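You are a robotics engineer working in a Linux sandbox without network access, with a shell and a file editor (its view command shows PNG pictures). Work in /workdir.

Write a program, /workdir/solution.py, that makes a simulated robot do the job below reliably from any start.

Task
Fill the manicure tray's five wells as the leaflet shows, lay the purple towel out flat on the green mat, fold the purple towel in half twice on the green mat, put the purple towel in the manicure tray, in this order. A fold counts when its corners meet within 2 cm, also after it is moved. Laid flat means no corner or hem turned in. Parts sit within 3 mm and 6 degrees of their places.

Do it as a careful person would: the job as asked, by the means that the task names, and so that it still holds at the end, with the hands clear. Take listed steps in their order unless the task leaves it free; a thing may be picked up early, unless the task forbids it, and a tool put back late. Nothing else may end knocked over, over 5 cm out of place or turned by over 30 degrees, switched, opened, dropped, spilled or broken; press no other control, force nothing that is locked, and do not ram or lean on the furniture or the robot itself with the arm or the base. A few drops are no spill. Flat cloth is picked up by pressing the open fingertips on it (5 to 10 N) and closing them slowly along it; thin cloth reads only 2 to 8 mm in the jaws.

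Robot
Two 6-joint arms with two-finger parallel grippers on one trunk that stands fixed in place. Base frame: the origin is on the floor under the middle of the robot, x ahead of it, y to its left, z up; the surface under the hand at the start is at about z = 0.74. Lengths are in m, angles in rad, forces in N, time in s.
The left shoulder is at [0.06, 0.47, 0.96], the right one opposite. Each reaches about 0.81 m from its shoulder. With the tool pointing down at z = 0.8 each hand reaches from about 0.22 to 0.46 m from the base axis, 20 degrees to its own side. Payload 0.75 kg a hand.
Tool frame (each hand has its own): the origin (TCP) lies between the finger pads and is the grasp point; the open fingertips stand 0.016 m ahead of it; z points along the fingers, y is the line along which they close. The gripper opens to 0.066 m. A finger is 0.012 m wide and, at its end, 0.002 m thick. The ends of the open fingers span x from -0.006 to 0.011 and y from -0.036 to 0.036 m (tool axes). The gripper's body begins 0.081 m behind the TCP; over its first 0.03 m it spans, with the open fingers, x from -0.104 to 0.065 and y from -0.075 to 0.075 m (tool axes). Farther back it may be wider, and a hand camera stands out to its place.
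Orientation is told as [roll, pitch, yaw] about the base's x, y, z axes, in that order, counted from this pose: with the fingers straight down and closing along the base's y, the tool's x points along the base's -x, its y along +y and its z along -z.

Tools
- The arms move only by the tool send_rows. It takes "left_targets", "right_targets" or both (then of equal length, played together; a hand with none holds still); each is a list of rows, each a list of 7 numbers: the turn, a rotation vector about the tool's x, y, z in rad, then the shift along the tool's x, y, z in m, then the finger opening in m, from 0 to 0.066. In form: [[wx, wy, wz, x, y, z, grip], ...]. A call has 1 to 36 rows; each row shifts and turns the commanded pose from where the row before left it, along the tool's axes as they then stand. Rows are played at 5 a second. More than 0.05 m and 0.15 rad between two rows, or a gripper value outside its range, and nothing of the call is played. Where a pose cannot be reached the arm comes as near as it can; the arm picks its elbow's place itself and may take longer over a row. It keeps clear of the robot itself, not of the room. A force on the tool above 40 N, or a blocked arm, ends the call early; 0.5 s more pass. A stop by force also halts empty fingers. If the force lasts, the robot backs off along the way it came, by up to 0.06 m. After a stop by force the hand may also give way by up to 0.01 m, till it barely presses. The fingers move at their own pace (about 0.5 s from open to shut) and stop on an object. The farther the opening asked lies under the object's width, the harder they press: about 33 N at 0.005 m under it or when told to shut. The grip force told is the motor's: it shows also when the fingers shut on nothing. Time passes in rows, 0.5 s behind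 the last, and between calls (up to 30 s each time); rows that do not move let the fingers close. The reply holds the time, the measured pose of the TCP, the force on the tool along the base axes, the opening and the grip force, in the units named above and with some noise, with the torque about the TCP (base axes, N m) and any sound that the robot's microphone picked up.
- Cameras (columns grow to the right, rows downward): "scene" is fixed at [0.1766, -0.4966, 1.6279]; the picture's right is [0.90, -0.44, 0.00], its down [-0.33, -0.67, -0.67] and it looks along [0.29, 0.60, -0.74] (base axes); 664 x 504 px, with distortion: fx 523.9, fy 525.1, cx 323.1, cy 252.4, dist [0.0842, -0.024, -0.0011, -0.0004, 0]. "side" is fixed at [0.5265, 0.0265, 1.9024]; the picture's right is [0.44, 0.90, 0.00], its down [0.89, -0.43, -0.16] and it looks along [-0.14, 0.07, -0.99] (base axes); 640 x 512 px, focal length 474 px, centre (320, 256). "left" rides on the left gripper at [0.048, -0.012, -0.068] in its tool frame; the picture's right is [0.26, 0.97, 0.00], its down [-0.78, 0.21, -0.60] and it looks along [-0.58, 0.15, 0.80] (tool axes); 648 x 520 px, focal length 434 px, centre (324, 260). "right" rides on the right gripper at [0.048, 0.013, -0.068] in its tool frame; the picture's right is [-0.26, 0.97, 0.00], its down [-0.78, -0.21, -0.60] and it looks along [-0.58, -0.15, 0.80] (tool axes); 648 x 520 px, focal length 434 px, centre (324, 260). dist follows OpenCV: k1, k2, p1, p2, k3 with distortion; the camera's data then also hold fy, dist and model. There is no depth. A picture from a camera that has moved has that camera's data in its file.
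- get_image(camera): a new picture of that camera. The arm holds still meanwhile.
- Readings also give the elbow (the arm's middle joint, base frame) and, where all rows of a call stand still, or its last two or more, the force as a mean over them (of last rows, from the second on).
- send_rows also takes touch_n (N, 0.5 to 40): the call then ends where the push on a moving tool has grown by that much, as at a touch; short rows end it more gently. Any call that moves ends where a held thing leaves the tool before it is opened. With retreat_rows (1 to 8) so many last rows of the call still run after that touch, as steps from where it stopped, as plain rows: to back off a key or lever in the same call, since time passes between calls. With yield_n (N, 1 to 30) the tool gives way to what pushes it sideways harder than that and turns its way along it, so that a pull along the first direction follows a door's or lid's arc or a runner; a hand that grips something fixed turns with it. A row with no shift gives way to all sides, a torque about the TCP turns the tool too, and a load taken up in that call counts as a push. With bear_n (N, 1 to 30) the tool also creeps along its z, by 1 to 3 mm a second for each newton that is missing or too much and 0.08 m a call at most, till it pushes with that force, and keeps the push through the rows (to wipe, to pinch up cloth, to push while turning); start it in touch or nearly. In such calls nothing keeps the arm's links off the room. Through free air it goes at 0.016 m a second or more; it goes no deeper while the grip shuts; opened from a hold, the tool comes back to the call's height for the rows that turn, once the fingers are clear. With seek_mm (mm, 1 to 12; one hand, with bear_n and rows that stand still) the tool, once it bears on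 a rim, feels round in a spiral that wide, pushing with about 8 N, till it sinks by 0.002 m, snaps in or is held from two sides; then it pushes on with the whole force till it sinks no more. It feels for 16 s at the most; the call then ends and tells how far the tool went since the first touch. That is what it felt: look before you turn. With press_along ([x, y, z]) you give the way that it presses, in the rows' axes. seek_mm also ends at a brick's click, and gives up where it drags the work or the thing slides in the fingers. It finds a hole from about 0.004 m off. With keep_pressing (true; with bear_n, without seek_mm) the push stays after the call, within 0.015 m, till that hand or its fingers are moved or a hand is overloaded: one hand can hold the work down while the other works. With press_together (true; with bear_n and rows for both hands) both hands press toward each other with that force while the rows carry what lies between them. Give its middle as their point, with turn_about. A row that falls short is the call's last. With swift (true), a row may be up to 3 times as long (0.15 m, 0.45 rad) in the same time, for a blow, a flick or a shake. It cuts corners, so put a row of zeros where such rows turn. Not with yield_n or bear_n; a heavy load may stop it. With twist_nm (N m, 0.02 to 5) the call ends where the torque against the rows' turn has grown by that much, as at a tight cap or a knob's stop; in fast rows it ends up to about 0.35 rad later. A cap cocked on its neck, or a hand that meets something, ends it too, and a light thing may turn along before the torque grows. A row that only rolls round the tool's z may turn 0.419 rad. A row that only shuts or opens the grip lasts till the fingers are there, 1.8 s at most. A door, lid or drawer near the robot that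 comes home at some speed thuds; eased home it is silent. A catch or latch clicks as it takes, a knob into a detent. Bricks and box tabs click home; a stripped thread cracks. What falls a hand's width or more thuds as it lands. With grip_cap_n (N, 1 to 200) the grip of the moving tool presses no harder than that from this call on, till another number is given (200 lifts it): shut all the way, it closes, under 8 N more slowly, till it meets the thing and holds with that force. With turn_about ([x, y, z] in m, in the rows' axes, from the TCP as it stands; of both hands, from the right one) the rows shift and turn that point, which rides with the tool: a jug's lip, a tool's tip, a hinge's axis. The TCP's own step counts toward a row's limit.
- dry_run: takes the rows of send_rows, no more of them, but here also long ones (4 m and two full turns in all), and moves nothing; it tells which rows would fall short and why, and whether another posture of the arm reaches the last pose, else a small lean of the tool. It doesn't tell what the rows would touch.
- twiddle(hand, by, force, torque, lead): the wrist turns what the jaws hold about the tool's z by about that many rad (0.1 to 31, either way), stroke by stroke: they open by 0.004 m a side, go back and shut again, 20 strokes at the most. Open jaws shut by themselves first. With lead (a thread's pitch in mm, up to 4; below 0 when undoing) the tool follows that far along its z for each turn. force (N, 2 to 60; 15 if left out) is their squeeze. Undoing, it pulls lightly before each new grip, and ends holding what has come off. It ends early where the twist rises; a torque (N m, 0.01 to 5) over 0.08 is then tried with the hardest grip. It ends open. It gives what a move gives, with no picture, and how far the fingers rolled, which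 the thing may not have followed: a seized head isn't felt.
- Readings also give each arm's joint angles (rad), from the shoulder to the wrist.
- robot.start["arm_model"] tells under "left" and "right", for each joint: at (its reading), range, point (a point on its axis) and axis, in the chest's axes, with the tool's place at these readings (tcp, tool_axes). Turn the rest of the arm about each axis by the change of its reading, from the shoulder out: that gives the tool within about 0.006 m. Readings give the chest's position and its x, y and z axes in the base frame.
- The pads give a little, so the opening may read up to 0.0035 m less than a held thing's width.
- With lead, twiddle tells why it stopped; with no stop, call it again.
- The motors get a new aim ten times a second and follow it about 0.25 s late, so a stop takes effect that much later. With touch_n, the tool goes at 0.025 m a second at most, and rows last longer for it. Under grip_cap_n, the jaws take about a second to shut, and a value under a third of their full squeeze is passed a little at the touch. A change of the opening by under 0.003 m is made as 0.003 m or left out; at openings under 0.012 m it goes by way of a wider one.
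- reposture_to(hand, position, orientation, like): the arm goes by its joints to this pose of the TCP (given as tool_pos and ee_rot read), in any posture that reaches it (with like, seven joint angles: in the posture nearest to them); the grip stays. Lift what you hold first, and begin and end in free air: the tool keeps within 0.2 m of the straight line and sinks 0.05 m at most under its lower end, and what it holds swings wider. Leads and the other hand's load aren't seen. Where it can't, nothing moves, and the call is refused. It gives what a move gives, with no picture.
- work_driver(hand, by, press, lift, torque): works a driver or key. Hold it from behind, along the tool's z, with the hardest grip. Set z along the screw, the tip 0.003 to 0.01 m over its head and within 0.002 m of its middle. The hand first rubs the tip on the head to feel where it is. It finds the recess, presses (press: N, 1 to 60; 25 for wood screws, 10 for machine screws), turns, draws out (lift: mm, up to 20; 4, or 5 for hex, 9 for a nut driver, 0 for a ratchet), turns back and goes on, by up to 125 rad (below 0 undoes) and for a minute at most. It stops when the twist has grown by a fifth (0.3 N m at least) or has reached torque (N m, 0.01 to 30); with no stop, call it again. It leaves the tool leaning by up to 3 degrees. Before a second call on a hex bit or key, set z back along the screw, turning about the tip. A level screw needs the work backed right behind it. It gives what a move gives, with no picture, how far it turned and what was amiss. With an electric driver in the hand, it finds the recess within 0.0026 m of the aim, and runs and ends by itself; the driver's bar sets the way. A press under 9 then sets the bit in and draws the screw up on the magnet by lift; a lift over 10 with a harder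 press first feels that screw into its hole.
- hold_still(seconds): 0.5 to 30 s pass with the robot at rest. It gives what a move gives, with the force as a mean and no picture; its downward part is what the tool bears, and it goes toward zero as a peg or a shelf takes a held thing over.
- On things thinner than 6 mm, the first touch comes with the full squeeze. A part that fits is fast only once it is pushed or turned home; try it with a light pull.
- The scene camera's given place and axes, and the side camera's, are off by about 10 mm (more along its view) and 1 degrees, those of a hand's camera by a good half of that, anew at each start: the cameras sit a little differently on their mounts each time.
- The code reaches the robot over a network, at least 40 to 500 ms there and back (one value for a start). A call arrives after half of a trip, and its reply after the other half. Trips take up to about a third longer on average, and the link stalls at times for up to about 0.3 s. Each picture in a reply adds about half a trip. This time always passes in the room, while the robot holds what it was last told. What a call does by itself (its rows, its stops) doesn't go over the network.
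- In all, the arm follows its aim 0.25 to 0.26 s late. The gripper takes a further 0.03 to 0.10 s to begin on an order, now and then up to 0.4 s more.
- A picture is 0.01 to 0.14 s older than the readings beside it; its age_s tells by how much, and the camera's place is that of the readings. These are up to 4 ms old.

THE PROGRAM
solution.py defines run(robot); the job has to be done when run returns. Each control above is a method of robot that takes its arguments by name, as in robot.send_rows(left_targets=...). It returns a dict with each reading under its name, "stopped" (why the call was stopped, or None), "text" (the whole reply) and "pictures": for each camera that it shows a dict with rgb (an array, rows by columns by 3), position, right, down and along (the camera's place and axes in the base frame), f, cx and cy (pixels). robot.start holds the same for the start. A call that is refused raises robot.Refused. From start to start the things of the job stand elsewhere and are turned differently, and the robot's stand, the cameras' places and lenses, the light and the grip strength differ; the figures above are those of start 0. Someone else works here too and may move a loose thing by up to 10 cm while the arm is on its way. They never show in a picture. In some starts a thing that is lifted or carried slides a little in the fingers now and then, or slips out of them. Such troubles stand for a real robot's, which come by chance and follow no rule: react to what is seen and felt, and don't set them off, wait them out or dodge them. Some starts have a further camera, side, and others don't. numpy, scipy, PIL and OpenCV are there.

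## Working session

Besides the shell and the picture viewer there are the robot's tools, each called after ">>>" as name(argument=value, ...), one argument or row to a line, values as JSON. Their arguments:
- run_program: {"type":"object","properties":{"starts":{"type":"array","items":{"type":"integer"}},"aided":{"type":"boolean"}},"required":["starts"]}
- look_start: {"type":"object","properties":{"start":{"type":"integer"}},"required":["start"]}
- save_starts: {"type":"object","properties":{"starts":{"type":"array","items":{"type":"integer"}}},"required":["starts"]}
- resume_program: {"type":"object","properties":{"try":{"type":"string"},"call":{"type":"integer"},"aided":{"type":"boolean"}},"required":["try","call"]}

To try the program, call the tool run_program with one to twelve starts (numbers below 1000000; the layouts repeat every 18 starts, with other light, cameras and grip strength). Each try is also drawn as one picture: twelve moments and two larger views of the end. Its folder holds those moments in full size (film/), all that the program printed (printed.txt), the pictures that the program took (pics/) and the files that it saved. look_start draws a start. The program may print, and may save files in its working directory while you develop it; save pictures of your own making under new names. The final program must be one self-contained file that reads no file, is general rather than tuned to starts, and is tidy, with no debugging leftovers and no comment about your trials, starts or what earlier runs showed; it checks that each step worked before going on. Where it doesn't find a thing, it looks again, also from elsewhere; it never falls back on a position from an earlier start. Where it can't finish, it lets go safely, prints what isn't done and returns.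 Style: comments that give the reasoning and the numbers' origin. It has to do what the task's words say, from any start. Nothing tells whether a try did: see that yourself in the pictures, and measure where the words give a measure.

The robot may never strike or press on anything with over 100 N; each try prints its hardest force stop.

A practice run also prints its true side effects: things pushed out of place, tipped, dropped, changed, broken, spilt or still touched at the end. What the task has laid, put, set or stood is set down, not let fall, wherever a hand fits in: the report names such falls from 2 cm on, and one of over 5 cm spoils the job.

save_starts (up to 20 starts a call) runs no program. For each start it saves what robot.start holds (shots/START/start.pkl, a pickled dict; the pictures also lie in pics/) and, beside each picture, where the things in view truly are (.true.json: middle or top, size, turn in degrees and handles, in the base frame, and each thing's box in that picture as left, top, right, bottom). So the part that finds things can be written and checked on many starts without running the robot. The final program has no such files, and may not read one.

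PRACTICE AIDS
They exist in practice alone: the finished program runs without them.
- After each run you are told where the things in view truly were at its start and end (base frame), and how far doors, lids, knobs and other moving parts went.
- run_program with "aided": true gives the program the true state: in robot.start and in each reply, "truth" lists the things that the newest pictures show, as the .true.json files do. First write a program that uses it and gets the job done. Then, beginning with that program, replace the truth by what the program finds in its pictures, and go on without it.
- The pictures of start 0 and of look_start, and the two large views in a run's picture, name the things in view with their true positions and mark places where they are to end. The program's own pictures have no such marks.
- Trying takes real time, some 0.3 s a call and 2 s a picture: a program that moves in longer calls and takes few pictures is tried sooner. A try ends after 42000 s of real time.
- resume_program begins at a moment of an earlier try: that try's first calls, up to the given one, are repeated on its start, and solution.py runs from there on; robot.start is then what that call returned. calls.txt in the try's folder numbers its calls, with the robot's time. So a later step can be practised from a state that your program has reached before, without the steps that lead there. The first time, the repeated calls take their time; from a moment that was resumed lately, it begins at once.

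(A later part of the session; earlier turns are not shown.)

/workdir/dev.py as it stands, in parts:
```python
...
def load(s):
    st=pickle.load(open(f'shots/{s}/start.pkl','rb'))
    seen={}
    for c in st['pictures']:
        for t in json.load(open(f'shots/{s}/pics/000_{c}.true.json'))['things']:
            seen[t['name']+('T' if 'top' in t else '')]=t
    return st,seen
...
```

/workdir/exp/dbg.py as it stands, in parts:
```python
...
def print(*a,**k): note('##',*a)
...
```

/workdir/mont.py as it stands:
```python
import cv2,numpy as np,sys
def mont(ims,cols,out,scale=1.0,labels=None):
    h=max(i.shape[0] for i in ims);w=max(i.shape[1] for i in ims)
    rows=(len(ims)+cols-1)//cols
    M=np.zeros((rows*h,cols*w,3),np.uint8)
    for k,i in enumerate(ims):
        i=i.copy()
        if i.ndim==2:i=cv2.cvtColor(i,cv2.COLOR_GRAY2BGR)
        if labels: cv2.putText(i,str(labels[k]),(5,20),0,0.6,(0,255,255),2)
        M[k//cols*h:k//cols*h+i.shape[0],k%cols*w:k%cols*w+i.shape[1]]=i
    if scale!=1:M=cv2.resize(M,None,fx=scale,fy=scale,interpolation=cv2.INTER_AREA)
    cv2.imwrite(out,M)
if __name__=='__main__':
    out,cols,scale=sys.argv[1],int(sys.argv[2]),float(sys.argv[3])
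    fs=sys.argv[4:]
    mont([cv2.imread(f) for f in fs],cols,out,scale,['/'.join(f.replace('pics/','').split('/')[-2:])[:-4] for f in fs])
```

>>> run_program(
  starts=[50,51,52,53,54,55,56,57,58,59,66,67],
  aided=true,
)

```text
start 50: the program ran to its end; ended at 2537 s after 1329 calls; force stops 82, the hardest at 40 N; side effects: none; picture: runs/091_start50/film.png
truly, at the start (base frame, m): manicure tray middle [0.621, 0.486, 0.751], turned -1.0 degrees; red polish bottle middle [0.429, 0.402, 0.775], turned -76.0 degrees; remover bottle middle [0.406, 0.501, 0.789], turned -88.0 degrees; cuticle cream jar middle [0.383, 0.57, 0.76], turned 36.0 degrees; pink polish bottle middle [0.448, -0.327, 0.775], turned 31.0 degrees; nail buffer block middle [0.394, -0.244, 0.785], turned 72.0 degrees; purple towel middle [0.645, -0.325, 0.763], its own corners [[0.586, -0.236, 0.751], [0.62, -0.361, 0.742], [0.73, -0.435, 0.743], [0.671, -0.18, 0.743]], 26% lying open; green mat top [0.561, 0.07, 0.743], turned 90.0 degrees; manicure tray top [0.59, 0.486, 0.746], turned 89.0 degrees
truly, at the end (base frame, m): manicure tray middle [0.616, 0.485, 0.751], turned -1.0 degrees; red polish bottle middle [0.718, 0.428, 0.783], turned -91.0 degrees; remover bottle middle [0.72, 0.584, 0.797], turned -91.0 degrees; cuticle cream jar middle [0.719, 0.481, 0.768], turned -40.0 degrees; pink polish bottle middle [0.718, 0.38, 0.783], turned -92.0 degrees; nail buffer block middle [0.719, 0.533, 0.793], turned -1.0 degrees; purple towel middle [0.593, 0.47, 0.761], its own corners [[0.513, 0.382, 0.762], [0.518, 0.378, 0.753], [0.521, 0.392, 0.749], [0.51, 0.387, 0.767]], 25% lying open; green mat top [0.561, 0.07, 0.743], turned 90.0 degrees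; manicure tray top [0.584, 0.485, 0.746], turned 89.0 degrees; purple round bead middle [0.506, -0.59, 0.753], turned -90.0 degrees; white round bead middle [0.556, -0.54, 0.753], turned -90.0 degrees; black round bead middle [0.556, -0.59, 0.753], turned -90.0 degrees; gold flat bead middle [0.606, -0.54, 0.75], turned -90.0 degrees; red round bead middle [0.606, -0.59, 0.753], turned -90.0 degrees
[1329 2537s v322] end real 9202 cpu 90 MB 298

start 51: the program ran to its end; ended at 2230 s after 1154 calls; force stops 0; side effects: none; picture: runs/091_start51/film.png
truly, at the start (base frame, m): manicure tray middle [0.522, 0.474, 0.751], turned 172.0 degrees; red polish bottle middle [0.322, 0.372, 0.775], turned -60.0 degrees; remover bottle middle [0.291, 0.452, 0.789], turned -9.0 degrees; cuticle cream jar middle [0.322, 0.545, 0.76], turned -109.0 degrees; pink polish bottle middle [0.326, -0.284, 0.775], turned 171.0 degrees; nail buffer block middle [0.392, -0.31, 0.785], turned -172.0 degrees; purple towel middle [0.491, -0.272, 0.761], its own corners [[0.459, -0.168, 0.743], [0.411, -0.281, 0.743], [0.554, -0.377, 0.743], [0.524, -0.224, 0.775]], 28% lying open; green mat top [0.461, 0.07, 0.743], turned 90.0 degrees; manicure tray top [0.553, 0.469, 0.746], turned -98.0 degrees
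truly, at the end (base frame, m): manicure tray middle [0.522, 0.474, 0.751], turned 172.0 degrees; red polish bottle middle [0.429, 0.544, 0.783], turned 81.0 degrees; remover bottle middle [0.406, 0.389, 0.797], turned 81.0 degrees; cuticle cream jar middle [0.421, 0.492, 0.768], turned 138.0 degrees; pink polish bottle middle [0.436, 0.59, 0.783], turned 82.0 degrees; nail buffer block middle [0.414, 0.439, 0.793], turned -9.0 degrees; purple towel middle [0.432, -0.002, 0.769], its own corners [[0.453, 0.064, 0.773], [0.402, 0.087, 0.746], [0.521, 0.032, 0.746], [0.461, 0.052, 0.767]], 20% lying open; green mat top [0.461, 0.07, 0.743], turned 90.0 degrees; manicure tray top [0.553, 0.469, 0.746], turned -98.0 degrees; white round bead middle [0.456, -0.54, 0.753], turned -90.0 degrees; purple round bead middle [0.406, -0.59, 0.753], turned -90.0 degrees; gold flat bead middle [0.506, -0.54, 0.75], turned -90.0 degrees; black round bead middle [0.456, -0.59, 0.753], turned -90.0 degrees; manicure tray leaflet middle [0.793, 0.029, 0.873], turned -93.0 degrees; red round bead middle [0.506, -0.59, 0.753], turned -90.0 degrees; charm pin middle [0.476, -0.69, 0.813], turned -90.0 degrees
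[1154 2230s v331] end real 8912 cpu 102 MB 299

start 52: the program ran to its end; ended at 2526 s after 1193 calls; force stops 0; side effects: none; picture: runs/091_start52/film.png
truly, at the start (base frame, m): manicure tray middle [0.585, 0.473, 0.751], turned -15.0 degrees; red polish bottle middle [0.379, 0.5, 0.775], turned -113.0 degrees; remover bottle middle [0.307, 0.198, 0.789], turned 140.0 degrees; cuticle cream jar middle [0.366, 0.579, 0.76], turned -63.0 degrees; pink polish bottle middle [0.342, -0.302, 0.775], turned 91.0 degrees; nail buffer block middle [0.433, -0.309, 0.785], turned -53.0 degrees; purple towel middle [0.59, -0.288, 0.762], its own corners [[0.543, -0.188, 0.743], [0.554, -0.319, 0.742], [0.666, -0.39, 0.743], [0.61, -0.231, 0.778]], 26% lying open; green mat top [0.511, 0.07, 0.743], turned 90.0 degrees; manicure tray top [0.555, 0.481, 0.746], turned 75.0 degrees
truly, at the end (base frame, m): manicure tray middle [0.584, 0.472, 0.751], turned -15.0 degrees; red polish bottle middle [0.67, 0.392, 0.783], turned -108.0 degrees; remover bottle middle [0.71, 0.543, 0.797], turned -104.0 degrees; cuticle cream jar middle [0.683, 0.443, 0.768], turned -167.0 degrees; pink polish bottle middle [0.658, 0.346, 0.783], turned -105.0 degrees; nail buffer block middle [0.696, 0.494, 0.793], turned -103.0 degrees; purple towel middle [0.442, 0.171, 0.759], its own corners [[0.358, 0.091, 0.765], [0.376, 0.096, 0.746], [0.364, 0.087, 0.746], [0.356, 0.085, 0.75]], 25% lying open; manicure tray top [0.554, 0.48, 0.746], turned 75.0 degrees; white round bead middle [0.506, -0.54, 0.753], turned -90.0 degrees; purple round bead middle [0.456, -0.59, 0.753], turned -90.0 degrees; black round bead middle [0.506, -0.59, 0.753], turned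 -90.0 degrees; red round bead middle [0.556, -0.59, 0.753], turned -90.0 degrees; charm pin middle [0.526, -0.69, 0.813], turned -90.0 degrees
[1193 2526s v350] end real 10076 cpu 91 MB 300

start 53: the program ran to its end; ended at 2451 s after 1216 calls; force stops 0; side effects: none; picture: runs/091_start53/film.png
truly, at the start (base frame, m): manicure tray middle [0.526, 0.468, 0.751], turned 2.0 degrees; red polish bottle middle [0.261, 0.183, 0.775], turned 16.0 degrees; remover bottle middle [0.276, 0.395, 0.789], turned 6.0 degrees; cuticle cream jar middle [0.335, 0.494, 0.76], turned -112.0 degrees; pink polish bottle middle [0.328, -0.236, 0.775], turned -59.0 degrees; nail buffer block middle [0.252, -0.176, 0.785], turned -8.0 degrees; purple towel middle [0.544, -0.262, 0.763], its own corners [[0.491, -0.159, 0.746], [0.502, -0.307, 0.743], [0.608, -0.383, 0.743], [0.601, -0.116, 0.746]], 29% lying open; green mat top [0.461, 0.07, 0.743], turned 90.0 degrees; manicure tray top [0.495, 0.467, 0.746], turned 92.0 degrees
truly, at the end (base frame, m): manicure tray middle [0.522, 0.467, 0.751], turned 2.0 degrees; red polish bottle middle [0.628, 0.415, 0.783], turned -91.0 degrees; remover bottle middle [0.622, 0.571, 0.797], turned -88.0 degrees; cuticle cream jar middle [0.625, 0.468, 0.768], turned 146.0 degrees; pink polish bottle middle [0.63, 0.368, 0.783], turned -88.0 degrees; nail buffer block middle [0.624, 0.521, 0.793], turned 1.0 degrees; purple towel middle [0.385, 0.198, 0.759], its own corners [[0.323, 0.111, 0.746], [0.325, 0.107, 0.768], [0.327, 0.095, 0.763], [0.317, 0.105, 0.75]], 25% lying open; green mat top [0.461, 0.07, 0.743], turned 90.0 degrees; manicure tray top [0.491, 0.466, 0.746], turned 92.0 degrees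; white round bead middle [0.456, -0.54, 0.753], turned -90.0 degrees; purple round bead middle [0.406, -0.59, 0.753], turned -90.0 degrees; gold flat bead middle [0.506, -0.54, 0.75], turned -90.0 degrees; black round bead middle [0.456, -0.59, 0.753], turned -90.0 degrees; red round bead middle [0.506, -0.59, 0.753], turned -90.0 degrees; charm pin middle [0.476, -0.69, 0.813], turned -90.0 degrees
[1216 2450s v356] end real 9885 cpu 91 MB 300

start 54: the program ran to its end; ended at 2309 s after 1357 calls; force stops 1, the hardest at 40 N; side effects: none; picture: runs/091_start54/film.png
truly, at the start (base frame, m): manicure tray middle [0.509, 0.556, 0.751], turned 1.0 degrees; red polish bottle middle [0.284, 0.594, 0.775], turned -90.0 degrees; remover bottle middle [0.324, 0.476, 0.789], turned 83.0 degrees; cuticle cream jar middle [0.293, 0.659, 0.76], turned -99.0 degrees; pink polish bottle middle [0.36, -0.203, 0.775], turned -47.0 degrees; nail buffer block middle [0.399, -0.117, 0.785], turned -106.0 degrees; purple towel middle [0.526, -0.167, 0.762], its own corners [[0.409, -0.086, 0.764], [0.471, -0.21, 0.743], [0.602, -0.267, 0.743], [0.54, -0.022, 0.747]], 29% lying open; green mat top [0.461, 0.17, 0.743], turned 90.0 degrees; manicure tray top [0.478, 0.555, 0.746], turned 91.0 degrees; manicure tray leaflet middle [0.781, 0.071, 0.873], turned -92.0 degrees
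truly, at the end (base frame, m): manicure tray middle [0.508, 0.556, 0.751], turned 1.0 degrees; red polish bottle middle [0.612, 0.502, 0.783], turned -90.0 degrees; remover bottle middle [0.608, 0.659, 0.797], turned -90.0 degrees; cuticle cream jar middle [0.611, 0.555, 0.768], turned -143.0 degrees; pink polish bottle middle [0.613, 0.455, 0.783], turned -88.0 degrees; nail buffer block middle [0.61, 0.608, 0.793], turned 91.0 degrees; purple towel middle [0.414, 0.28, 0.757], its own corners [[0.351, 0.191, 0.753], [0.324, 0.212, 0.757], [0.33, 0.195, 0.756], [0.334, 0.189, 0.752]], 26% lying open; green mat top [0.461, 0.17, 0.743], turned 90.0 degrees; manicure tray top [0.476, 0.556, 0.746], turned 91.0 degrees; white round bead middle [0.456, -0.44, 0.753], turned -90.0 degrees; purple round bead middle [0.406, -0.49, 0.753], turned -90.0 degrees; black round bead middle [0.456, -0.49, 0.753], turned -90.0 degrees; gold flat bead middle [0.506, -0.44, 0.75], turned -90.0 degrees; red round bead middle [0.506, -0.49, 0.753], turned -90.0 degrees; charm pin middle [0.476, -0.59, 0.813], turned -90.0 degrees
[1357 2308s v383] end real 9347 cpu 110 MB 291

start 55: the program ran to its end; ended at 2566 s after 1536 calls; force stops 0; side effects: none; picture: runs/091_start55/film.png
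truly, at the start (base frame, m): manicure tray middle [0.589, 0.523, 0.751], turned -87.0 degrees; red polish bottle middle [0.311, 0.205, 0.775], turned -32.0 degrees; remover bottle middle [0.377, 0.581, 0.789], turned -172.0 degrees; cuticle cream jar middle [0.407, 0.425, 0.76], turned -20.0 degrees; pink polish bottle middle [0.452, -0.171, 0.775], turned -108.0 degrees; nail buffer block middle [0.334, -0.275, 0.785], turned -67.0 degrees; purple towel middle [0.592, -0.272, 0.762], its own corners [[0.569, -0.169, 0.743], [0.538, -0.306, 0.743], [0.638, -0.395, 0.743], [0.665, -0.134, 0.743]], 29% lying open; green mat top [0.511, 0.12, 0.743], turned 90.0 degrees; manicure tray top [0.587, 0.554, 0.746], turned 3.0 degrees
truly, at the end (base frame, m): manicure tray middle [0.587, 0.523, 0.751], turned -88.0 degrees; red polish bottle middle [0.535, 0.419, 0.783], turned 180.0 degrees; remover bottle middle [0.691, 0.425, 0.797], turned -178.0 degrees; cuticle cream jar middle [0.589, 0.42, 0.768], turned -32.0 degrees; pink polish bottle middle [0.488, 0.416, 0.783], turned -178.0 degrees; nail buffer block middle [0.642, 0.422, 0.793], turned -88.0 degrees; purple towel middle [0.409, 0.239, 0.755], its own corners [[0.336, 0.156, 0.761], [0.353, 0.146, 0.746], [0.344, 0.145, 0.749], [0.335, 0.137, 0.752]], 28% lying open; green mat top [0.511, 0.12, 0.743], turned 90.0 degrees; manicure tray top [0.586, 0.555, 0.746], turned 2.0 degrees; purple round bead middle [0.456, -0.54, 0.753], turned -90.0 degrees; white round bead middle [0.506, -0.49, 0.753], turned -90.0 degrees; black round bead middle [0.506, -0.54, 0.753], turned -90.0 degrees; gold flat bead middle [0.556, -0.49, 0.75], turned -90.0 degrees; red round bead middle [0.556, -0.54, 0.753],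 turned -90.0 degrees; charm pin middle [0.526, -0.64, 0.813], turned -90.0 degrees
[1536 2566s v437] end real 9757 cpu 127 MB 304

start 56: the program ran to its end; ended at 2566 s after 1400 calls; force stops 15, the hardest at 40 N; side effects: none; picture: runs/091_start56/film.png
truly, at the start (base frame, m): manicure tray middle [0.6, 0.459, 0.751], turned 2.0 degrees; red polish bottle middle [0.36, 0.207, 0.775], turned -31.0 degrees; remover bottle middle [0.385, 0.361, 0.789], turned 8.0 degrees; cuticle cream jar middle [0.405, 0.465, 0.76], turned -149.0 degrees; pink polish bottle middle [0.385, -0.377, 0.775], turned -110.0 degrees; nail buffer block middle [0.378, -0.27, 0.785], turned 90.0 degrees; purple towel middle [0.584, -0.3, 0.762], its own corners [[0.534, -0.203, 0.743], [0.549, -0.337, 0.742], [0.652, -0.415, 0.743], [0.621, -0.148, 0.747]], 28% lying open; green mat top [0.561, 0.07, 0.743], turned 90.0 degrees; manicure tray top [0.568, 0.458, 0.746], turned 92.0 degrees
truly, at the end (base frame, m): manicure tray middle [0.598, 0.459, 0.751], turned 2.0 degrees; red polish bottle middle [0.703, 0.408, 0.783], turned -90.0 degrees; remover bottle middle [0.697, 0.563, 0.797], turned -88.0 degrees; cuticle cream jar middle [0.701, 0.461, 0.768], turned 79.0 degrees; pink polish bottle middle [0.705, 0.361, 0.783], turned -88.0 degrees; nail buffer block middle [0.699, 0.514, 0.793], turned -87.0 degrees; purple towel middle [0.46, 0.177, 0.755], its own corners [[0.38, 0.09, 0.749], [0.372, 0.092, 0.753], [0.367, 0.105, 0.766], [0.381, 0.099, 0.746]], 27% lying open; green mat top [0.561, 0.07, 0.743], turned 90.0 degrees; manicure tray top [0.566, 0.458, 0.746], turned 92.0 degrees; purple round bead middle [0.506, -0.59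, 0.753], turned -90.0 degrees; white round bead middle [0.556, -0.54, 0.753], turned -90.0 degrees; black round bead middle [0.556, -0.59, 0.753], turned -90.0 degrees; gold flat bead middle [0.606, -0.54, 0.75], turned -90.0 degrees; red round bead middle [0.606, -0.59, 0.753], turned -90.0 degrees
[1400 2566s v395] end real 10142 cpu 114 MB 296

start 57: the program ran to its end; ended at 2528 s after 1431 calls; force stops 0; side effects: none; picture: runs/091_start57/film.png
truly, at the start (base frame, m): manicure tray middle [0.649, 0.455, 0.751], turned 0.0 degrees; red polish bottle middle [0.353, 0.238, 0.775], turned -115.0 degrees; remover bottle middle [0.446, 0.559, 0.789], turned 178.0 degrees; cuticle cream jar middle [0.423, 0.406, 0.76], turned 31.0 degrees; pink polish bottle middle [0.432, -0.351, 0.775], turned -171.0 degrees; nail buffer block middle [0.447, -0.217, 0.785], turned -25.0 degrees; purple towel middle [0.671, -0.329, 0.764], its own corners [[0.621, -0.237, 0.743], [0.641, -0.363, 0.742], [0.749, -0.442, 0.743], [0.705, -0.189, 0.743]], 26% lying open; green mat top [0.561, 0.07, 0.743], turned 90.0 degrees; manicure tray top [0.617, 0.454, 0.746], turned 90.0 degrees
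truly, at the end (base frame, m): manicure tray middle [0.646, 0.455, 0.751], turned 0.0 degrees; red polish bottle middle [0.749, 0.398, 0.783], turned -89.0 degrees; remover bottle middle [0.75, 0.554, 0.797], turned -90.0 degrees; cuticle cream jar middle [0.75, 0.452, 0.768], turned -120.0 degrees; pink polish bottle middle [0.749, 0.351, 0.783], turned -90.0 degrees; nail buffer block middle [0.75, 0.504, 0.793], turned 90.0 degrees; purple towel middle [0.483, 0.163, 0.757], its own corners [[0.395, 0.083, 0.758], [0.397, 0.076, 0.751], [0.399, 0.087, 0.746], [0.392, 0.098, 0.766]], 25% lying open; green mat top [0.561, 0.07, 0.743], turned 90.0 degrees; manicure tray top [0.615, 0.455, 0.746], turned 90.0 degrees; white round bead middle [0.556, -0.54, 0.753], turned -90.0 degrees; purple round bead middle [0.506, -0.59, 0.753], turned -90.0 degrees; black round bead middle [0.556, -0.59, 0.753], turned -90.0 degrees; gold flat bead middle [0.606, -0.54, 0.75], turned -90.0 degrees; red round bead middle [0.606, -0.59, 0.753], turned -90.0 degrees
[1431 2528s v432] end real 11370 cpu 117 MB 291

start 58: the program ran to its end; ended at 2123 s after 1379 calls; force stops 0; side effects: none; picture: runs/091_start58/film.png
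truly, at the start (base frame, m): manicure tray middle [0.643, 0.521, 0.751], turned 1.0 degrees; red polish bottle middle [0.382, 0.398, 0.775], turned -11.0 degrees; remover bottle middle [0.32, 0.488, 0.789], turned 163.0 degrees; cuticle cream jar middle [0.37, 0.597, 0.76], turned -46.0 degrees; pink polish bottle middle [0.311, -0.007, 0.775], turned -2.0 degrees; nail buffer block middle [0.411, -0.158, 0.785], turned 40.0 degrees; purple towel middle [0.596, -0.218, 0.762], its own corners [[0.514, -0.136, 0.743], [0.57, -0.274, 0.743], [0.688, -0.318, 0.743], [0.594, -0.163, 0.791]], 25% lying open; green mat top [0.511, 0.12, 0.743], turned 90.0 degrees; manicure tray top [0.612, 0.521, 0.746], turned 91.0 degrees; manicure tray leaflet middle [0.826, 0.094, 0.873], turned -93.0 degrees
truly, at the end (base frame, m): manicure tray middle [0.642, 0.522, 0.751], turned 0.0 degrees; red polish bottle middle [0.745, 0.466, 0.783], turned -89.0 degrees; remover bottle middle [0.745, 0.622, 0.797], turned -92.0 degrees; cuticle cream jar middle [0.746, 0.519, 0.768], turned 160.0 degrees; pink polish bottle middle [0.745, 0.419, 0.783], turned -87.0 degrees; nail buffer block middle [0.745, 0.572, 0.793], turned 93.0 degrees; purple towel middle [0.51, 0.111, 0.746], its own corners [[0.368, -0.092, 0.746], [0.36, 0.306, 0.746], [0.655, 0.308, 0.746], [0.659, -0.076, 0.759]], 100% lying open; green mat top [0.511, 0.12, 0.743], turned 90.0 degrees; manicure tray top [0.611, 0.522, 0.746], turned 90.0 degrees; white round bead middle [0.506, -0.49, 0.753], turned -90.0 degrees; gold flat bead middle [0.556, -0.49, 0.75], turned -90.0 degrees; red round bead middle [0.556, -0.54, 0.753], turned -90.0 degrees; black round bead middle [0.506, -0.54, 0.753], turned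 -90.0 degrees
ise Setback(f"the move was stopped: {self.reply['stopped']}")
<run_path>.Setback: the move was stopped: stopped in row 19 (right hand): the arm was blocked; the commanded pose is now the measured one

[1379 2123s v197] end real 2802 cpu 75 MB 298

start 59: the program ran to its end; ended at 2191 s after 1121 calls; force stops 0; side effects: none; picture: runs/091_start59/film.png
truly, at the start (base frame, m): manicure tray middle [0.559, 0.52, 0.751], turned -3.0 degrees; red polish bottle middle [0.359, 0.629, 0.775], turned 39.0 degrees; remover bottle middle [0.343, 0.472, 0.789], turned -26.0 degrees; cuticle cream jar middle [0.32, 0.401, 0.76], turned 110.0 degrees; pink polish bottle middle [0.371, -0.231, 0.775], turned -52.0 degrees; nail buffer block middle [0.407, -0.166, 0.785], turned -103.0 degrees; purple towel middle [0.573, -0.206, 0.761], its own corners [[0.533, -0.09, 0.76], [0.517, -0.239, 0.743], [0.626, -0.323, 0.743], [0.591, -0.155, 0.783]], 26% lying open; green mat top [0.511, 0.12, 0.743], turned 90.0 degrees; manicure tray top [0.527, 0.521, 0.746], turned 87.0 degrees
truly, at the end (base frame, m): manicure tray middle [0.547, 0.518, 0.751], turned -2.0 degrees; red polish bottle middle [0.648, 0.458, 0.783], turned -96.0 degrees; remover bottle middle [0.654, 0.614, 0.797], turned -93.0 degrees; cuticle cream jar middle [0.65, 0.511, 0.768], turned 3.0 degrees; pink polish bottle middle [0.647, 0.411, 0.783], turned -91.0 degrees; nail buffer block middle [0.652, 0.564, 0.793], turned 178.0 degrees; purple towel middle [0.474, 0.0, 0.762], its own corners [[0.353, -0.083, 0.747], [0.412, 0.082, 0.747], [0.397, 0.059, 0.747], [0.367, -0.056, 0.746]], 23% lying open; green mat top [0.511, 0.12, 0.743], turned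 90.0 degrees; manicure tray top [0.515, 0.519, 0.746], turned 88.0 degrees; white round bead middle [0.506, -0.49, 0.753], turned -90.0 degrees; purple round bead middle [0.456, -0.54, 0.753], turned -90.0 degrees; black round bead middle [0.506, -0.54, 0.753], turned -90.0 degrees; gold flat bead middle [0.556, -0.49, 0.75], turned -90.0 degrees; red round bead middle [0.556, -0.54, 0.753], turned -90.0 degrees; manicure tray leaflet middle [0.84, 0.213, 0.873], turned -89.0 degrees; charm pin middle [0.526, -0.64, 0.813], turned -90.0 degrees
[1121 2191s v332] end real 8676 cpu 85 MB 290

start 66: the program ran to its end; ended at 2564 s after 1394 calls; force stops 0; side effects: none; picture: runs/091_start66/film.png
truly, at the start (base frame, m): manicure tray middle [0.646, 0.513, 0.751], turned 93.0 degrees; red polish bottle middle [0.311, 0.182, 0.775], turned 43.0 degrees; remover bottle middle [0.306, 0.31, 0.789], turned -173.0 degrees; cuticle cream jar middle [0.45, 0.61, 0.76], turned -67.0 degrees; pink polish bottle middle [0.422, -0.258, 0.775], turned -134.0 degrees; nail buffer block middle [0.37, -0.233, 0.785], turned 5.0 degrees; purple towel middle [0.585, -0.277, 0.766], its own corners [[0.511, -0.2, 0.743], [0.57, -0.327, 0.743], [0.682, -0.361, 0.743], [0.551, -0.203, 0.773]], 20% lying open; green mat top [0.511, 0.12, 0.743], turned 90.0 degrees; manicure tray top [0.648, 0.482, 0.746], turned -177.0 degrees
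truly, at the end (base frame, m): manicure tray middle [0.647, 0.513, 0.751], turned 93.0 degrees; red polish bottle middle [0.698, 0.619, 0.783], turned 5.0 degrees; remover bottle middle [0.542, 0.61, 0.797], turned 2.0 degrees; cuticle cream jar middle [0.645, 0.616, 0.768], turned -142.0 degrees; pink polish bottle middle [0.745, 0.621, 0.783], turned 2.0 degrees; nail buffer block middle [0.592, 0.613, 0.793], turned -87.0 degrees; purple towel middle [0.418, 0.236, 0.755], its own corners [[0.348, 0.139, 0.751], [0.35, 0.141, 0.768], [0.352, 0.151, 0.772], [0.355, 0.143, 0.746]], 26% lying open; green mat top [0.511, 0.12, 0.743], turned 90.0 degrees; manicure tray top [0.648, 0.481, 0.746], turned -177.0 degrees; purple round bead middle [0.456, -0.54, 0.753], turned -90.0 degrees; white round bead middle [0.506, -0.49, 0.753], turned -90.0 degrees; black round bead middle [0.506, -0.54, 0.753], turned -90.0 degrees; gold flat bead middle [0.556, -0.49, 0.75], turned -90.0 degrees; red round bead middle [0.556, -0.54, 0.753], turned -90.0 degrees; charm pin middle [0.526, -0.64, 0.813], turned -90.0 degrees
[1394 2564s v397] end real 10565 cpu 107 MB 295

start 67: the program ran to its end; ended at 2507 s after 1268 calls; force stops 0; side effects: none; picture: runs/091_start67/film.png
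truly, at the start (base frame, m): manicure tray middle [0.521, 0.48, 0.751], turned -82.0 degrees; red polish bottle middle [0.27, 0.36, 0.775], turned 84.0 degrees; remover bottle middle [0.325, 0.566, 0.789], turned 120.0 degrees; cuticle cream jar middle [0.282, 0.464, 0.76], turned 67.0 degrees; pink polish bottle middle [0.278, -0.228, 0.775], turned 115.0 degrees; nail buffer block middle [0.346, -0.292, 0.785], turned 177.0 degrees; purple towel middle [0.545, -0.335, 0.763], its own corners [[0.472, -0.248, 0.743], [0.511, -0.378, 0.742], [0.634, -0.43, 0.743], [0.551, -0.276, 0.775]], 26% lying open; green mat top [0.461, 0.07, 0.743], turned 90.0 degrees; manicure tray top [0.516, 0.511, 0.746], turned 8.0 degrees
truly, at the end (base frame, m): manicure tray middle [0.52, 0.48, 0.751], turned -82.0 degrees; red polish bottle middle [0.479, 0.37, 0.783], turned -172.0 degrees; remover bottle middle [0.633, 0.392, 0.797], turned -173.0 degrees; cuticle cream jar middle [0.532, 0.378, 0.768], turned 60.0 degrees; pink polish bottle middle [0.433, 0.364, 0.783], turned -172.0 degrees; nail buffer block middle [0.584, 0.385, 0.793], turned 8.0 degrees; purple towel middle [0.436, 0.011, 0.764], its own corners [[0.371, 0.039, 0.793], [0.373, 0.027, 0.806], [0.385, 0.051, 0.813], [0.347, -0.079, 0.746]], 24% lying open; green mat top [0.461, 0.07, 0.743], turned 90.0 degrees; manicure tray top [0.516, 0.511, 0.746], turned 8.0 degrees; white round bead middle [0.456, -0.54, 0.753], turned -90.0 degrees; purple round bead middle [0.406, -0.59, 0.753], turned -90.0 degrees; gold flat bead middle [0.506, -0.54, 0.75], turned -90.0 degrees; black round bead middle [0.456, -0.59, 0.753], turned -90.0 degrees; manicure tray leaflet middle [0.794, 0.126, 0.873], turned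 -88.0 degrees; red round bead middle [0.506, -0.59, 0.753], turned -90.0 degrees; charm pin middle [0.476, -0.69, 0.813], turned -90.0 degrees
[1268 2507s v363] end real 10413 cpu 101 MB 291
```

```bash
cd /workdir; for r in runs/091_*; do echo "== $r"; grep -h '##' $r/notes.txt | sed 's/^\[[^]]*\] ## //; s/in row [0-9]*//; s/; the commanded.*//; s/the move was stopped: stopped//' | cut -c1-90| uniq -c | tr -s ' ' | tr '\n' ';' | cut -c1-600; echo; done
```

```text
== runs/091_start50
 1 it does not lie neatly folded; 70 (left hand): the force on the tool passed its limit at 40 N (the readings are from after; 1 its bottom layer was left behind; 1 its corners cannot be made out;

== runs/091_start51
 2 its bottom layer was left behind; 1 (right hand): the held thing left the tool;

== runs/091_start52
 1 its lowest corner is not to be seen; 1 its bottom layer was left behind; 1 it does not lie neatly folded; 1 its bottom layer was left behind;

== runs/091_start53
 2 it does not lie neatly folded; 1 the towel is not in the fingers; 1 it does not lie neatly folded;

== runs/091_start54
 1 (left hand): the held thing left the tool; 1 it does not lie neatly folded; 1 (left hand): the force on the tool passed its limit at 40 N (the readings are from after; 1 the towel is not in the fingers;

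== runs/091_start55
 1 red polish: (left hand): the held thing left the tool; 1 pink polish: (left hand): the held thing left the tool; 1 its bottom layer was left behind; 2 (left hand): the held thing left the tool; 1 it does not lie neatly folded;

== runs/091_start56
 1 pink polish: (left hand): the held thing left the tool; 1 it does not lie neatly folded; 1 (left hand): the held thing left the tool; 14 (right hand): the force on the tool passed its limit at 40 N (the readings are from afte; 3 (right hand): the arm was blocked; 1 it does not lie neatly folded;

== runs/091_start57
 1 its bottom layer was left behind; 1 its corners cannot be made out; 1 (right hand): the held thing left the tool; 1 it does not lie neatly folded;

== runs/091_start58
 1 pink polish: (left hand): the held thing left the tool; 1 pink polish: it is no longer where it was; 102 (right hand): the arm was blocked;

== runs/091_start59
 1 it does not lie neatly folded; 1 it is not seen to hang from the hand; 1 (left hand): the held thing left the tool; 1 its bottom layer was left behind;

== runs/091_start66
 1 it does not lie neatly folded; 1 (left hand): the held thing left the tool; 1 it does not lie neatly folded;

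== runs/091_start67
 1 its bottom layer was left behind; 1 it does not lie neatly folded; 1 the towel is not in the fingers; 1 its bottom layer was left behind;
```

```bash
cd /workdir && cat > exp/lf.py <<'E'
from dev import *
from scipy.spatial.distance import pdist
f=lambda v:','.join('%d'%round(x) for x in v)
for p in sorted(glob.glob('runs/%s*/lifts.pkl'%os.environ.get('R','091'))):
    for r in pickle.load(open(p,'rb')):
        P=r['P'];s='%s %d %s'%(p[14:16],r['i'],f([P['OFF']*1e3,P['DIR']*10,P['LEAD']*1e3,P['REL']*1e3]))
        if 'hung' in r: s+=' dn %s z%d sh %s z%d up %s w %.1f %.1f %.1f'%(f(r['down']['D'][0,:2]),r['down']['z'],f(r['shut']['D'][0]),r['shut']['z'],f(r['up']['D'][:,2]),r['shut']['w'],r['up']['w'],r['hung']['w'])
        b=r['before'];s+=' | %d'%pdist(b).max()
        if 'after' in r: a=r['after'];d=(a-a[1])-(b-b[1]);s+='>%d %s %s %s'%(pdist(a).max(),f(d[0]),f(d[2]),f(d[3]))
        print(s,'T'*int(r['stow']),r.get('err','')[-14:])
E
python3 - < exp/lf.py
```

```text
50 0 2,3,16,16 dn 22,-6 z0 sh -29,-2,3 z6 up -23,11,37,27 w 7.7 7.0 6.9 | 19  as left behind
50 0 2,0,0,16 dn 18,0 z0 sh 1,-1,4 z6 up 5,15,28,31 w 9.0 8.5 8.5 | 14>13 -2,8 0,-2 -5,-5  
50 1 2,0,16,26 dn 21,5 z0 sh -1,3,8 z6 up 8,17,32,39 w 9.2 8.8 8.7 | 13>10 -1,-3 -1,-1 -2,0  
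50 2 2,-3,8,26 dn 18,5 z0 sh 0,6,6 z6 up 7,14,31,42 w 9.1 8.5 8.5 | 10>13 0,1 -1,1 -3,4  
50 3 2,3,0,16 dn 24,0 z0 sh -1,-4,8 z6 up 8,22,31,33 w 9.4 8.2 8.1 | 13>14 2,3 -7,0 -6,-6 T 
51 0 9,3,16,26 dn 12,-9 z-2 sh -11,-8,0 z4 up 0,5,24,35 w 9.7 8.6 8.2 | 22  as left behind
51 0 2,3,0,16 dn 31,-13 z-2 sh -26,-10,4 z3 up -29,3,23,27 w 7.0 6.2 5.9 | 27  as left behind
52 0 9,3,16,16 dn 21,-1 z-5 sh -3,-8,6 z1 up 6,16,20,41 w 9.0 8.5 8.3 | 16>16 11,-4 5,1 -2,-4  
52 1 2,-3,0,16 dn 27,-8 z-5 sh -26,-11,4 z1 up -30,17,17,39 w 7.4 6.8 6.7 | 16  as left behind
52 0 2,3,0,16 dn 24,-8 z-5 sh -31,-6,5 z0 up -30,10,17,33 w 8.8 8.1 7.9 | 19  as left behind
52 0 9,3,0,16 dn 21,2 z-5 sh -3,-3,13 z1 up 12,15,18,43 w 8.6 8.3 8.3 | 14>22 9,4 -3,3 -7,-4  
53 0 9,-3,8,16 dn 19,4 z0 sh 0,6,5 z5 up 4,9,38,33 w 9.0 8.4 8.1 | 15   neatly folded
53 0 2,-3,0,16 dn 21,-3 z0 sh -1,0,9 z5 up 9,13,37,35 w 9.0 8.4 8.4 | 15   neatly folded
54 0 9,0,16,16 | 21  e measured one
54 0 2,0,8,16 dn 19,-8 z0 sh -1,-11,7 z5 up 7,10,30,32 w 8.6 8.3 8.2 | 16>10 0,8 4,-5 0,-6  
54 1 9,0,0,16 dn 13,-3 z0 sh -1,-5,11 z7 up 10,14,40,46 w 9.6 8.6 8.6 | 10>19 -4,9 -4,-4 -4,-5  
54 2 2,0,16,16 dn 29,5 z0 sh 0,4,6 z6 up 6,7,33,40 w 9.0 8.4 8.3 | 19>25 -5,5 -3,-1 -2,-2  
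54 3 2,-3,8,16 | 25 T e measured one
54 0 9,3,0,16 dn 12,-10 z0 sh -10,-9,-1 z6 up -2,6,12,30 w 9.2 8.8 8.6 | 21>23 -2,8 -6,1 -10,0  
54 1 2,0,0,26 dn 28,-10 z0 sh -1,-10,7 z7 up 6,5,17,34 w 8.4 8.2 8.0 | 23>34 5,-2 -1,8 -4,5  
55 0 9,-3,16,26 dn 22,-9 z-5 sh -4,-9,9 z1 up -19,27,28,38 w 8.7 7.2 7.0 | 20  as left behind
55 0 9,-3,16,16 dn 27,0 z-5 sh -4,-1,6 z1 up 7,16,19,38 w 8.0 7.8 7.4 | 19   neatly folded
56 0 9,3,16,16 dn 11,6 z-1 sh 1,3,2 z4 up 4,10,40,39 w 11.7 10.8 10.8 | 13   neatly folded
56 0 2,3,16,26 | 17  e measured one
56 0 9,0,8,26 dn 7,-3 z-1 sh -1,-5,8 z4 up 8,23,42,39 w 10.3 9.9 9.2 | 18   neatly folded
56 0 9,0,8,16 dn 17,-6 z-1 sh 0,-10,3 z4 up 2,13,19,38 w 9.7 9.2 9.0 | 17>18 -5,2 -3,-1 -7,-1  
56 1 9,0,8,16 dn 16,-3 z-1 sh 0,-5,3 z4 up 3,8,14,43 w 10.8 10.1 9.9 | 18>19 -2,3 -3,3 -4,-2  
57 0 9,0,16,16 dn 11,8 z0 sh -1,7,7 z5 up 8,13,45,39 w 9.4 9.0 8.6 | 15>19 2,4 1,-1 -3,-1  
57 1 9,3,8,26 dn 19,7 z0 sh 1,7,0 z5 up 0,7,24,44 w 11.7 10.9 10.5 | 19>18 6,1 1,1 -3,1  
57 2 2,0,8,26 dn 25,8 z0 sh 2,10,2 z6 up -22,6,19,35 w 9.0 8.2 8.2 | 19  as left behind
57 0 9,0,8,16 dn 13,9 z0 sh 0,7,7 z5 up 8,10,43,37 w 9.7 9.4 9.0 | 16>22 2,7 0,-1 -2,-2  
57 1 2,3,0,26 dn 27,7 z0 sh 0,4,7 z6 up 8,11,42,41 w 8.6 8.2 8.2 | 22>19 4,2 -3,3 -8,-2  
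57 2 9,3,16,26 dn 24,7 z0 sh 2,2,2 z6 up 1,3,17,46 w 9.4 8.2 8.2 | 19>18 -5,2 -8,3 -8,1  
57 3 2,0,0,16 dn 28,8 z0 sh 0,9,5 z5 up 6,6,15,44 w 8.6 8.6 8.2 | 18>19 1,2 -4,2 -6,0 T 
57 0 2,0,0,26 dn 17,-4 z0 sh 0,-5,6 z6 up 6,14,27,31 w 8.6 8.6 8.2 | 16>17 -3,7 -2,-1 -4,1  
57 1 9,3,8,16 dn 14,5 z0 sh 1,3,2 z5 up 2,19,37,37 w 10.5 10.1 10.1 | 17   neatly folded
59 0 9,3,16,26 | 23  e measured one
59 0 2,0,16,26 dn 24,-5 z-1 sh 0,-7,5 z5 up 5,14,29,28 w 7.6 7.2 7.2 | 21>20 -4,9 -2,-4 -5,-8  
59 1 2,0,8,26 dn 30,2 z-1 sh 0,0,8 z4 up 7,11,28,33 w 8.7 8.4 8.4 | 20>18 -2,3 -3,6 -5,4  
59 2 2,3,8,26 dn 30,-7 z-1 sh -6,-14,6 z4 up 4,7,21,30 w 8.0 6.8 6.5 | 18 T as left behind
66 0 2,0,8,16 dn 21,-5 z-1 sh 0,-6,4 z4 up 4,9,36,36 w 9.0 8.5 8.3 | 14>12 -3,2 -4,1 -6,-3  
66 1 9,0,8,26 dn 16,-4 z0 sh 0,-6,4 z4 up 3,9,44,45 w 9.5 9.2 9.0 | 12>20 -4,3 -6,4 -7,4  
66 2 9,0,16,16 dn 14,-2 z-1 sh 0,-5,3 z4 up 3,8,47,49 w 10.0 9.5 9.2 | 20>22 2,3 -4,-2 -4,-2  
66 3 2,0,16,26 | 22 T e measured one
66 0 2,-3,16,16 dn 14,4 z0 sh 1,5,3 z4 up 4,9,34,36 w 10.5 10.0 9.7 | 17   neatly folded
67 0 9,3,0,16 dn 13,-15 z0 sh -42,-10,-1 z6 up -28,8,12,32 w 8.4 7.6 7.6 | 18  as left behind
67 0 9,0,16,26 dn 11,-2 z0 sh 1,-4,3 z5 up 2,6,43,35 w 10.9 10.4 10.4 | 19>15 5,0 1,0 -4,-5  
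67 1 9,0,16,26 dn 14,-6 z0 sh 1,-7,3 z5 up 3,3,30,42 w 11.2 10.9 10.6 | 15>22 7,5 0,-1 -5,1  
67 2 2,3,0,16 dn 27,-15 z0 sh -30,-12,-3 z6 up -26,2,16,31 w 9.5 9.0 9.0 | 22  as left behind
```

```bash
cd /workdir && for s in 50 56 58; do echo == $s; n=$(grep -n -m1 'force on the tool\|was blocked' runs/091_start$s/notes.txt | cut -d: -f1); sed -n "$((n-4)),$((n+5))p" runs/091_start$s/notes.txt | cut -c1-230; done; echo; grep -B2 -h '!!.*held thing' runs/091_*/notes.txt | cut -c1-120 | grep -v '^--'
```

```text
== 50
[574 1112s v183]    shut r w6.2 nip[ 554 -113    6] miss[ -5  -6 -14] l w6.0 nip[551 226   7] miss[ -5   3 -13] 
[577 1114s v185]    up r w5.5 nip[ 543 -119   29] miss[ 5  0 18] l w5.5 nip[543 229  32] miss[ 3  1 15] 414,251,6 421,-143,6 673,-138,6 665,257,13 open 0.9 top 43
[578 1120s v185]    hung l w5.5 nip[301 254 177] miss[-4  1  1] r w5.5 nip[300 -89 175] miss[-3 -1  3] 
[580 1127s v185]    open l w23.3 nip[537 254  25] miss[ 0  2 -2] r w23.4 nip[537 -87  22] miss[ 0 -3  1] 
[583 1137s v185] !! send_rows stopped in row 18 (left hand): the force on the tool passed its limit at 40 N (the readings are from after the stop); the commanded pose is now the measured one {'stopped in row 18 (left hand)': 'the 
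[583 1137s v185] ## the move was stopped: stopped in row 18 (left hand): the force on the tool passed its limit at 40 N (the readings are from after the stop); the commanded pose is now the measured one
[584 1138s v185]    open l w66.0 nip[516 226 361] miss[0 0 1] r w65.7 nip[ 520 -109  359] miss[0 0 0] 
[585 1140s v185] !! reposture_to stopped (left hand): the force on the tool passed its limit at 40 N (the readings are from after the stop); the commanded pose is now the measured one {'stopped (left hand)': 'the force on the tool
[586 1142s v185] !! send_rows None {'left hand out of reach, approached as far as the arm can': 'row 7 (row 7: the arm is stretched; short by 0.014 m and 0.052 rad)'}
[588 1144s v185] !! reposture_to stopped (left hand): the force on the tool passed its limit at 40 N (the readings are from after the stop); the commanded pose is now the measured one {'stopped (left hand)': 'the force on the tool
== 56
[924 1669s v283] RESULT slant 0.22
[924 1669s v283] RESULT hand +1
[924 1669s v283] quad [ 395.5 -125.6] [ 687.2 -124. ] [689.5 266.3] [392.4 272.1]
[924 1669s v283] CKPT fold_lengthwise
[926 1674s v283] !! send_rows stopped in row 11 (right hand): the force on the tool passed its limit at 40 N (the readings are from after the stop); the commanded pose is now the measured one {'stopped in row 11 (right hand)': 'th
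[926 1674s v283] ## the move was stopped: stopped in row 11 (right hand): the force on the tool passed its limit at 40 N (the readings are from after the stop); the commanded pose is now the measured one
[927 1675s v283]    open l w66.0 nip[437  48 339] miss[-1  1 -1] r w66.0 nip[ 543 -104  133] miss[0 0 3] 
[929 1678s v283] !! send_rows stopped in row 3 (right hand): the force on the tool passed its limit at 40 N (the readings are from after the stop); the commanded pose is now the measured one {'stopped in row 3 (right hand)': 'the 
[929 1678s v283] ## the move was stopped: stopped in row 3 (right hand): the force on the tool passed its limit at 40 N (the readings are from after the stop); the commanded pose is now the measured one
[930 1679s v283]    open l w66.0 nip[437  48 347] miss[0 0 1] r w66.0 nip[ 542 -105  135] miss[0 0 0] 
== 58
[525 887s v189]    stretched l w2.3 nip[253 293 332] miss[-1  0  2] r w3.6 nip[258 -68 329] miss[-6 -3  5] 
[526 894s v189]    draped l w2.3 nip[624 290  15] miss[7 4 8] r w3.6 nip[631 -62  21] miss[ 1 -8  1] 
[527 895s v189]    open l w20.3 nip[626 291  14] miss[6 3 9] r w21.6 nip[632 -66  19] miss[ 0 -5  4] 
[533 909s v191] footprint 0.1179 663,-77:94 368,-89:94 360,305:104 647,307:106 | 368,-92,6 360,306,6 655,308,6 659,-76,19 open 1.0 top 19
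[535 916s v191] !! send_rows stopped in row 17 (right hand): the arm was blocked; the commanded pose is now the measured one {'stopped in row 17 (right hand)': 'the arm was blocked; the commanded pose is now the measured one'}
[535 916s v191] ## the move was stopped: stopped in row 17 (right hand): the arm was blocked; the commanded pose is now the measured one
[536 916s v191]    open l w66.0 nip[307  35 451] miss[0 0 0] r w66.0 nip[ 485 -222  388] miss[0 0 0] 
[543 929s v191] !! send_rows stopped in row 18 (right hand): the arm was blocked; the commanded pose is now the measured one {'stopped in row 18 (right hand)': 'the arm was blocked; the commanded pose is now the measured one'}
[543 929s v191] ## the move was stopped: stopped in row 18 (right hand): the arm was blocked; the commanded pose is now the measured one
[544 930s v191]    open l w66.0 nip[325 371 251] miss[0 0 0] r w66.0 nip[ 535 -283  297] miss[0 0 0] 

[1142 2199s v331]    down r w34.7 nip[ 477 -108    7] miss[ -6  -6 -14] l w35.1 nip[494 236   6] miss[ -3   1 -11] 
[1143 2205s v331]    shut r w3.1 nip[ 481 -107    8] miss[-10  -6 -14] l w6.2 nip[498 234   7] miss[ -6   3 -12] 
[1144 2208s v331] !! send_rows stopped in row 6 (right hand): the held thing left the tool; the commanded pose is now th
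[473 775s v156] corners -2,1,18 12,17,28
[473 775s v156] RESULT      measured 21.3
[485 790s v157] !! send_rows stopped in row 9 (left hand): the held thing left the tool; the commanded pose is now the m
[184 258s v75] expect [0.92] miss [ 7.5  5.2 -5.1 -2.6  0.8 -7. ]
[189 261s v76] expect [0.92] miss [-8.3 -0.5  2.   0.3  0.6  0.2]
[191 266s v76] !! send_rows stopped in row 4 (left hand): the held thing left the tool; the commanded pose is now the me
[270 383s v98] expect [0.99] miss [ 1.3  1.6 -3.8  1.2  0.6  0.8]
[272 387s v98] plan left lean 0.0 [482.5 417.8 748. ]
[273 392s v98] !! send_rows stopped in row 17 (left hand): the held thing left the tool; the commanded pose is now the m
[802 1281s v256]    down l w37.0 nip[362 283   0] miss[ 0  0 -2] r w37.4 nip[402 -91   7] miss[ -2  -3 -12] 
[803 1284s v256]    shut l w0.0 nip[374 273  -1] miss[ 2 -4 -1] r w4.2 nip[416 -78   6] miss[ -1  -6 -12] 
[804 1286s v256] !! send_rows stopped in row 5 (left hand): the held thing left the tool; the commanded pose is now the 
[945 1536s v290]    down l w39.5 nip[373 308   0] miss[ 1  0 -1] r w39.1 nip[378 -68   6] miss[ -2  -3 -12] 
[946 1539s v290]    shut l w2.5 nip[385 297  -1] miss[ 2 -3  0] r w3.4 nip[391 -52   7] miss[ -3  -4 -12] 
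[947 1541s v290] !! send_rows stopped in row 5 (left hand): the held thing left the tool; the commanded pose is now the 
[250 397s v94] expect [1.0] miss [-2.  -0.3 -3.6 -0.6  0.  -0.6]
[252 400s v94] plan left lean 0.55 [702.4 365.9 748. ]
[253 402s v94] !! send_rows stopped in row 5 (left hand): the held thing left the tool; the commanded pose is now the me
[782 1397s v248] corners 0,6,9 1,21,30 2,20,22
[782 1397s v248] RESULT      measured 15.0
[792 1414s v249] !! send_rows stopped in row 12 (left hand): the held thing left the tool; the commanded pose is now the
[1161 2027s v358]    down r w36.7 nip[477 -41   7] miss[ -3  -4 -15] 
[1162 2030s v358]    shut r w0.0 nip[476 -25   8] miss[ -8  -1 -16] 
[1163 2033s v358] !! send_rows stopped in row 6 (right hand): the held thing left the tool; the commanded pose is now th
[241 391s v90] expect [0.99] miss [ 2.  -2.8 -2.   0.   0.9  0.2]
[243 395s v90] plan left lean -0.7 [743.1 420.9 748. ]
[244 397s v90] !! send_rows stopped in row 5 (left hand): the held thing left the tool; the commanded pose is now the me
[820 1585s v256] corners 8,-3,9 3,7,16 3,19,26 5,26,12
[820 1585s v256] RESULT      measured 22.6
[831 1603s v257] !! send_rows stopped in row 9 (left hand): the held thing left the tool; the commanded pose is now the 
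[861 1567s v266] corners 2,1,22 18,0,4 -2,11,22
[861 1567s v266] RESULT      measured 22.8
[872 1583s v267] !! send_rows stopped in row 12 (left hand): the held thing left the tool; the commanded pose is now the
```

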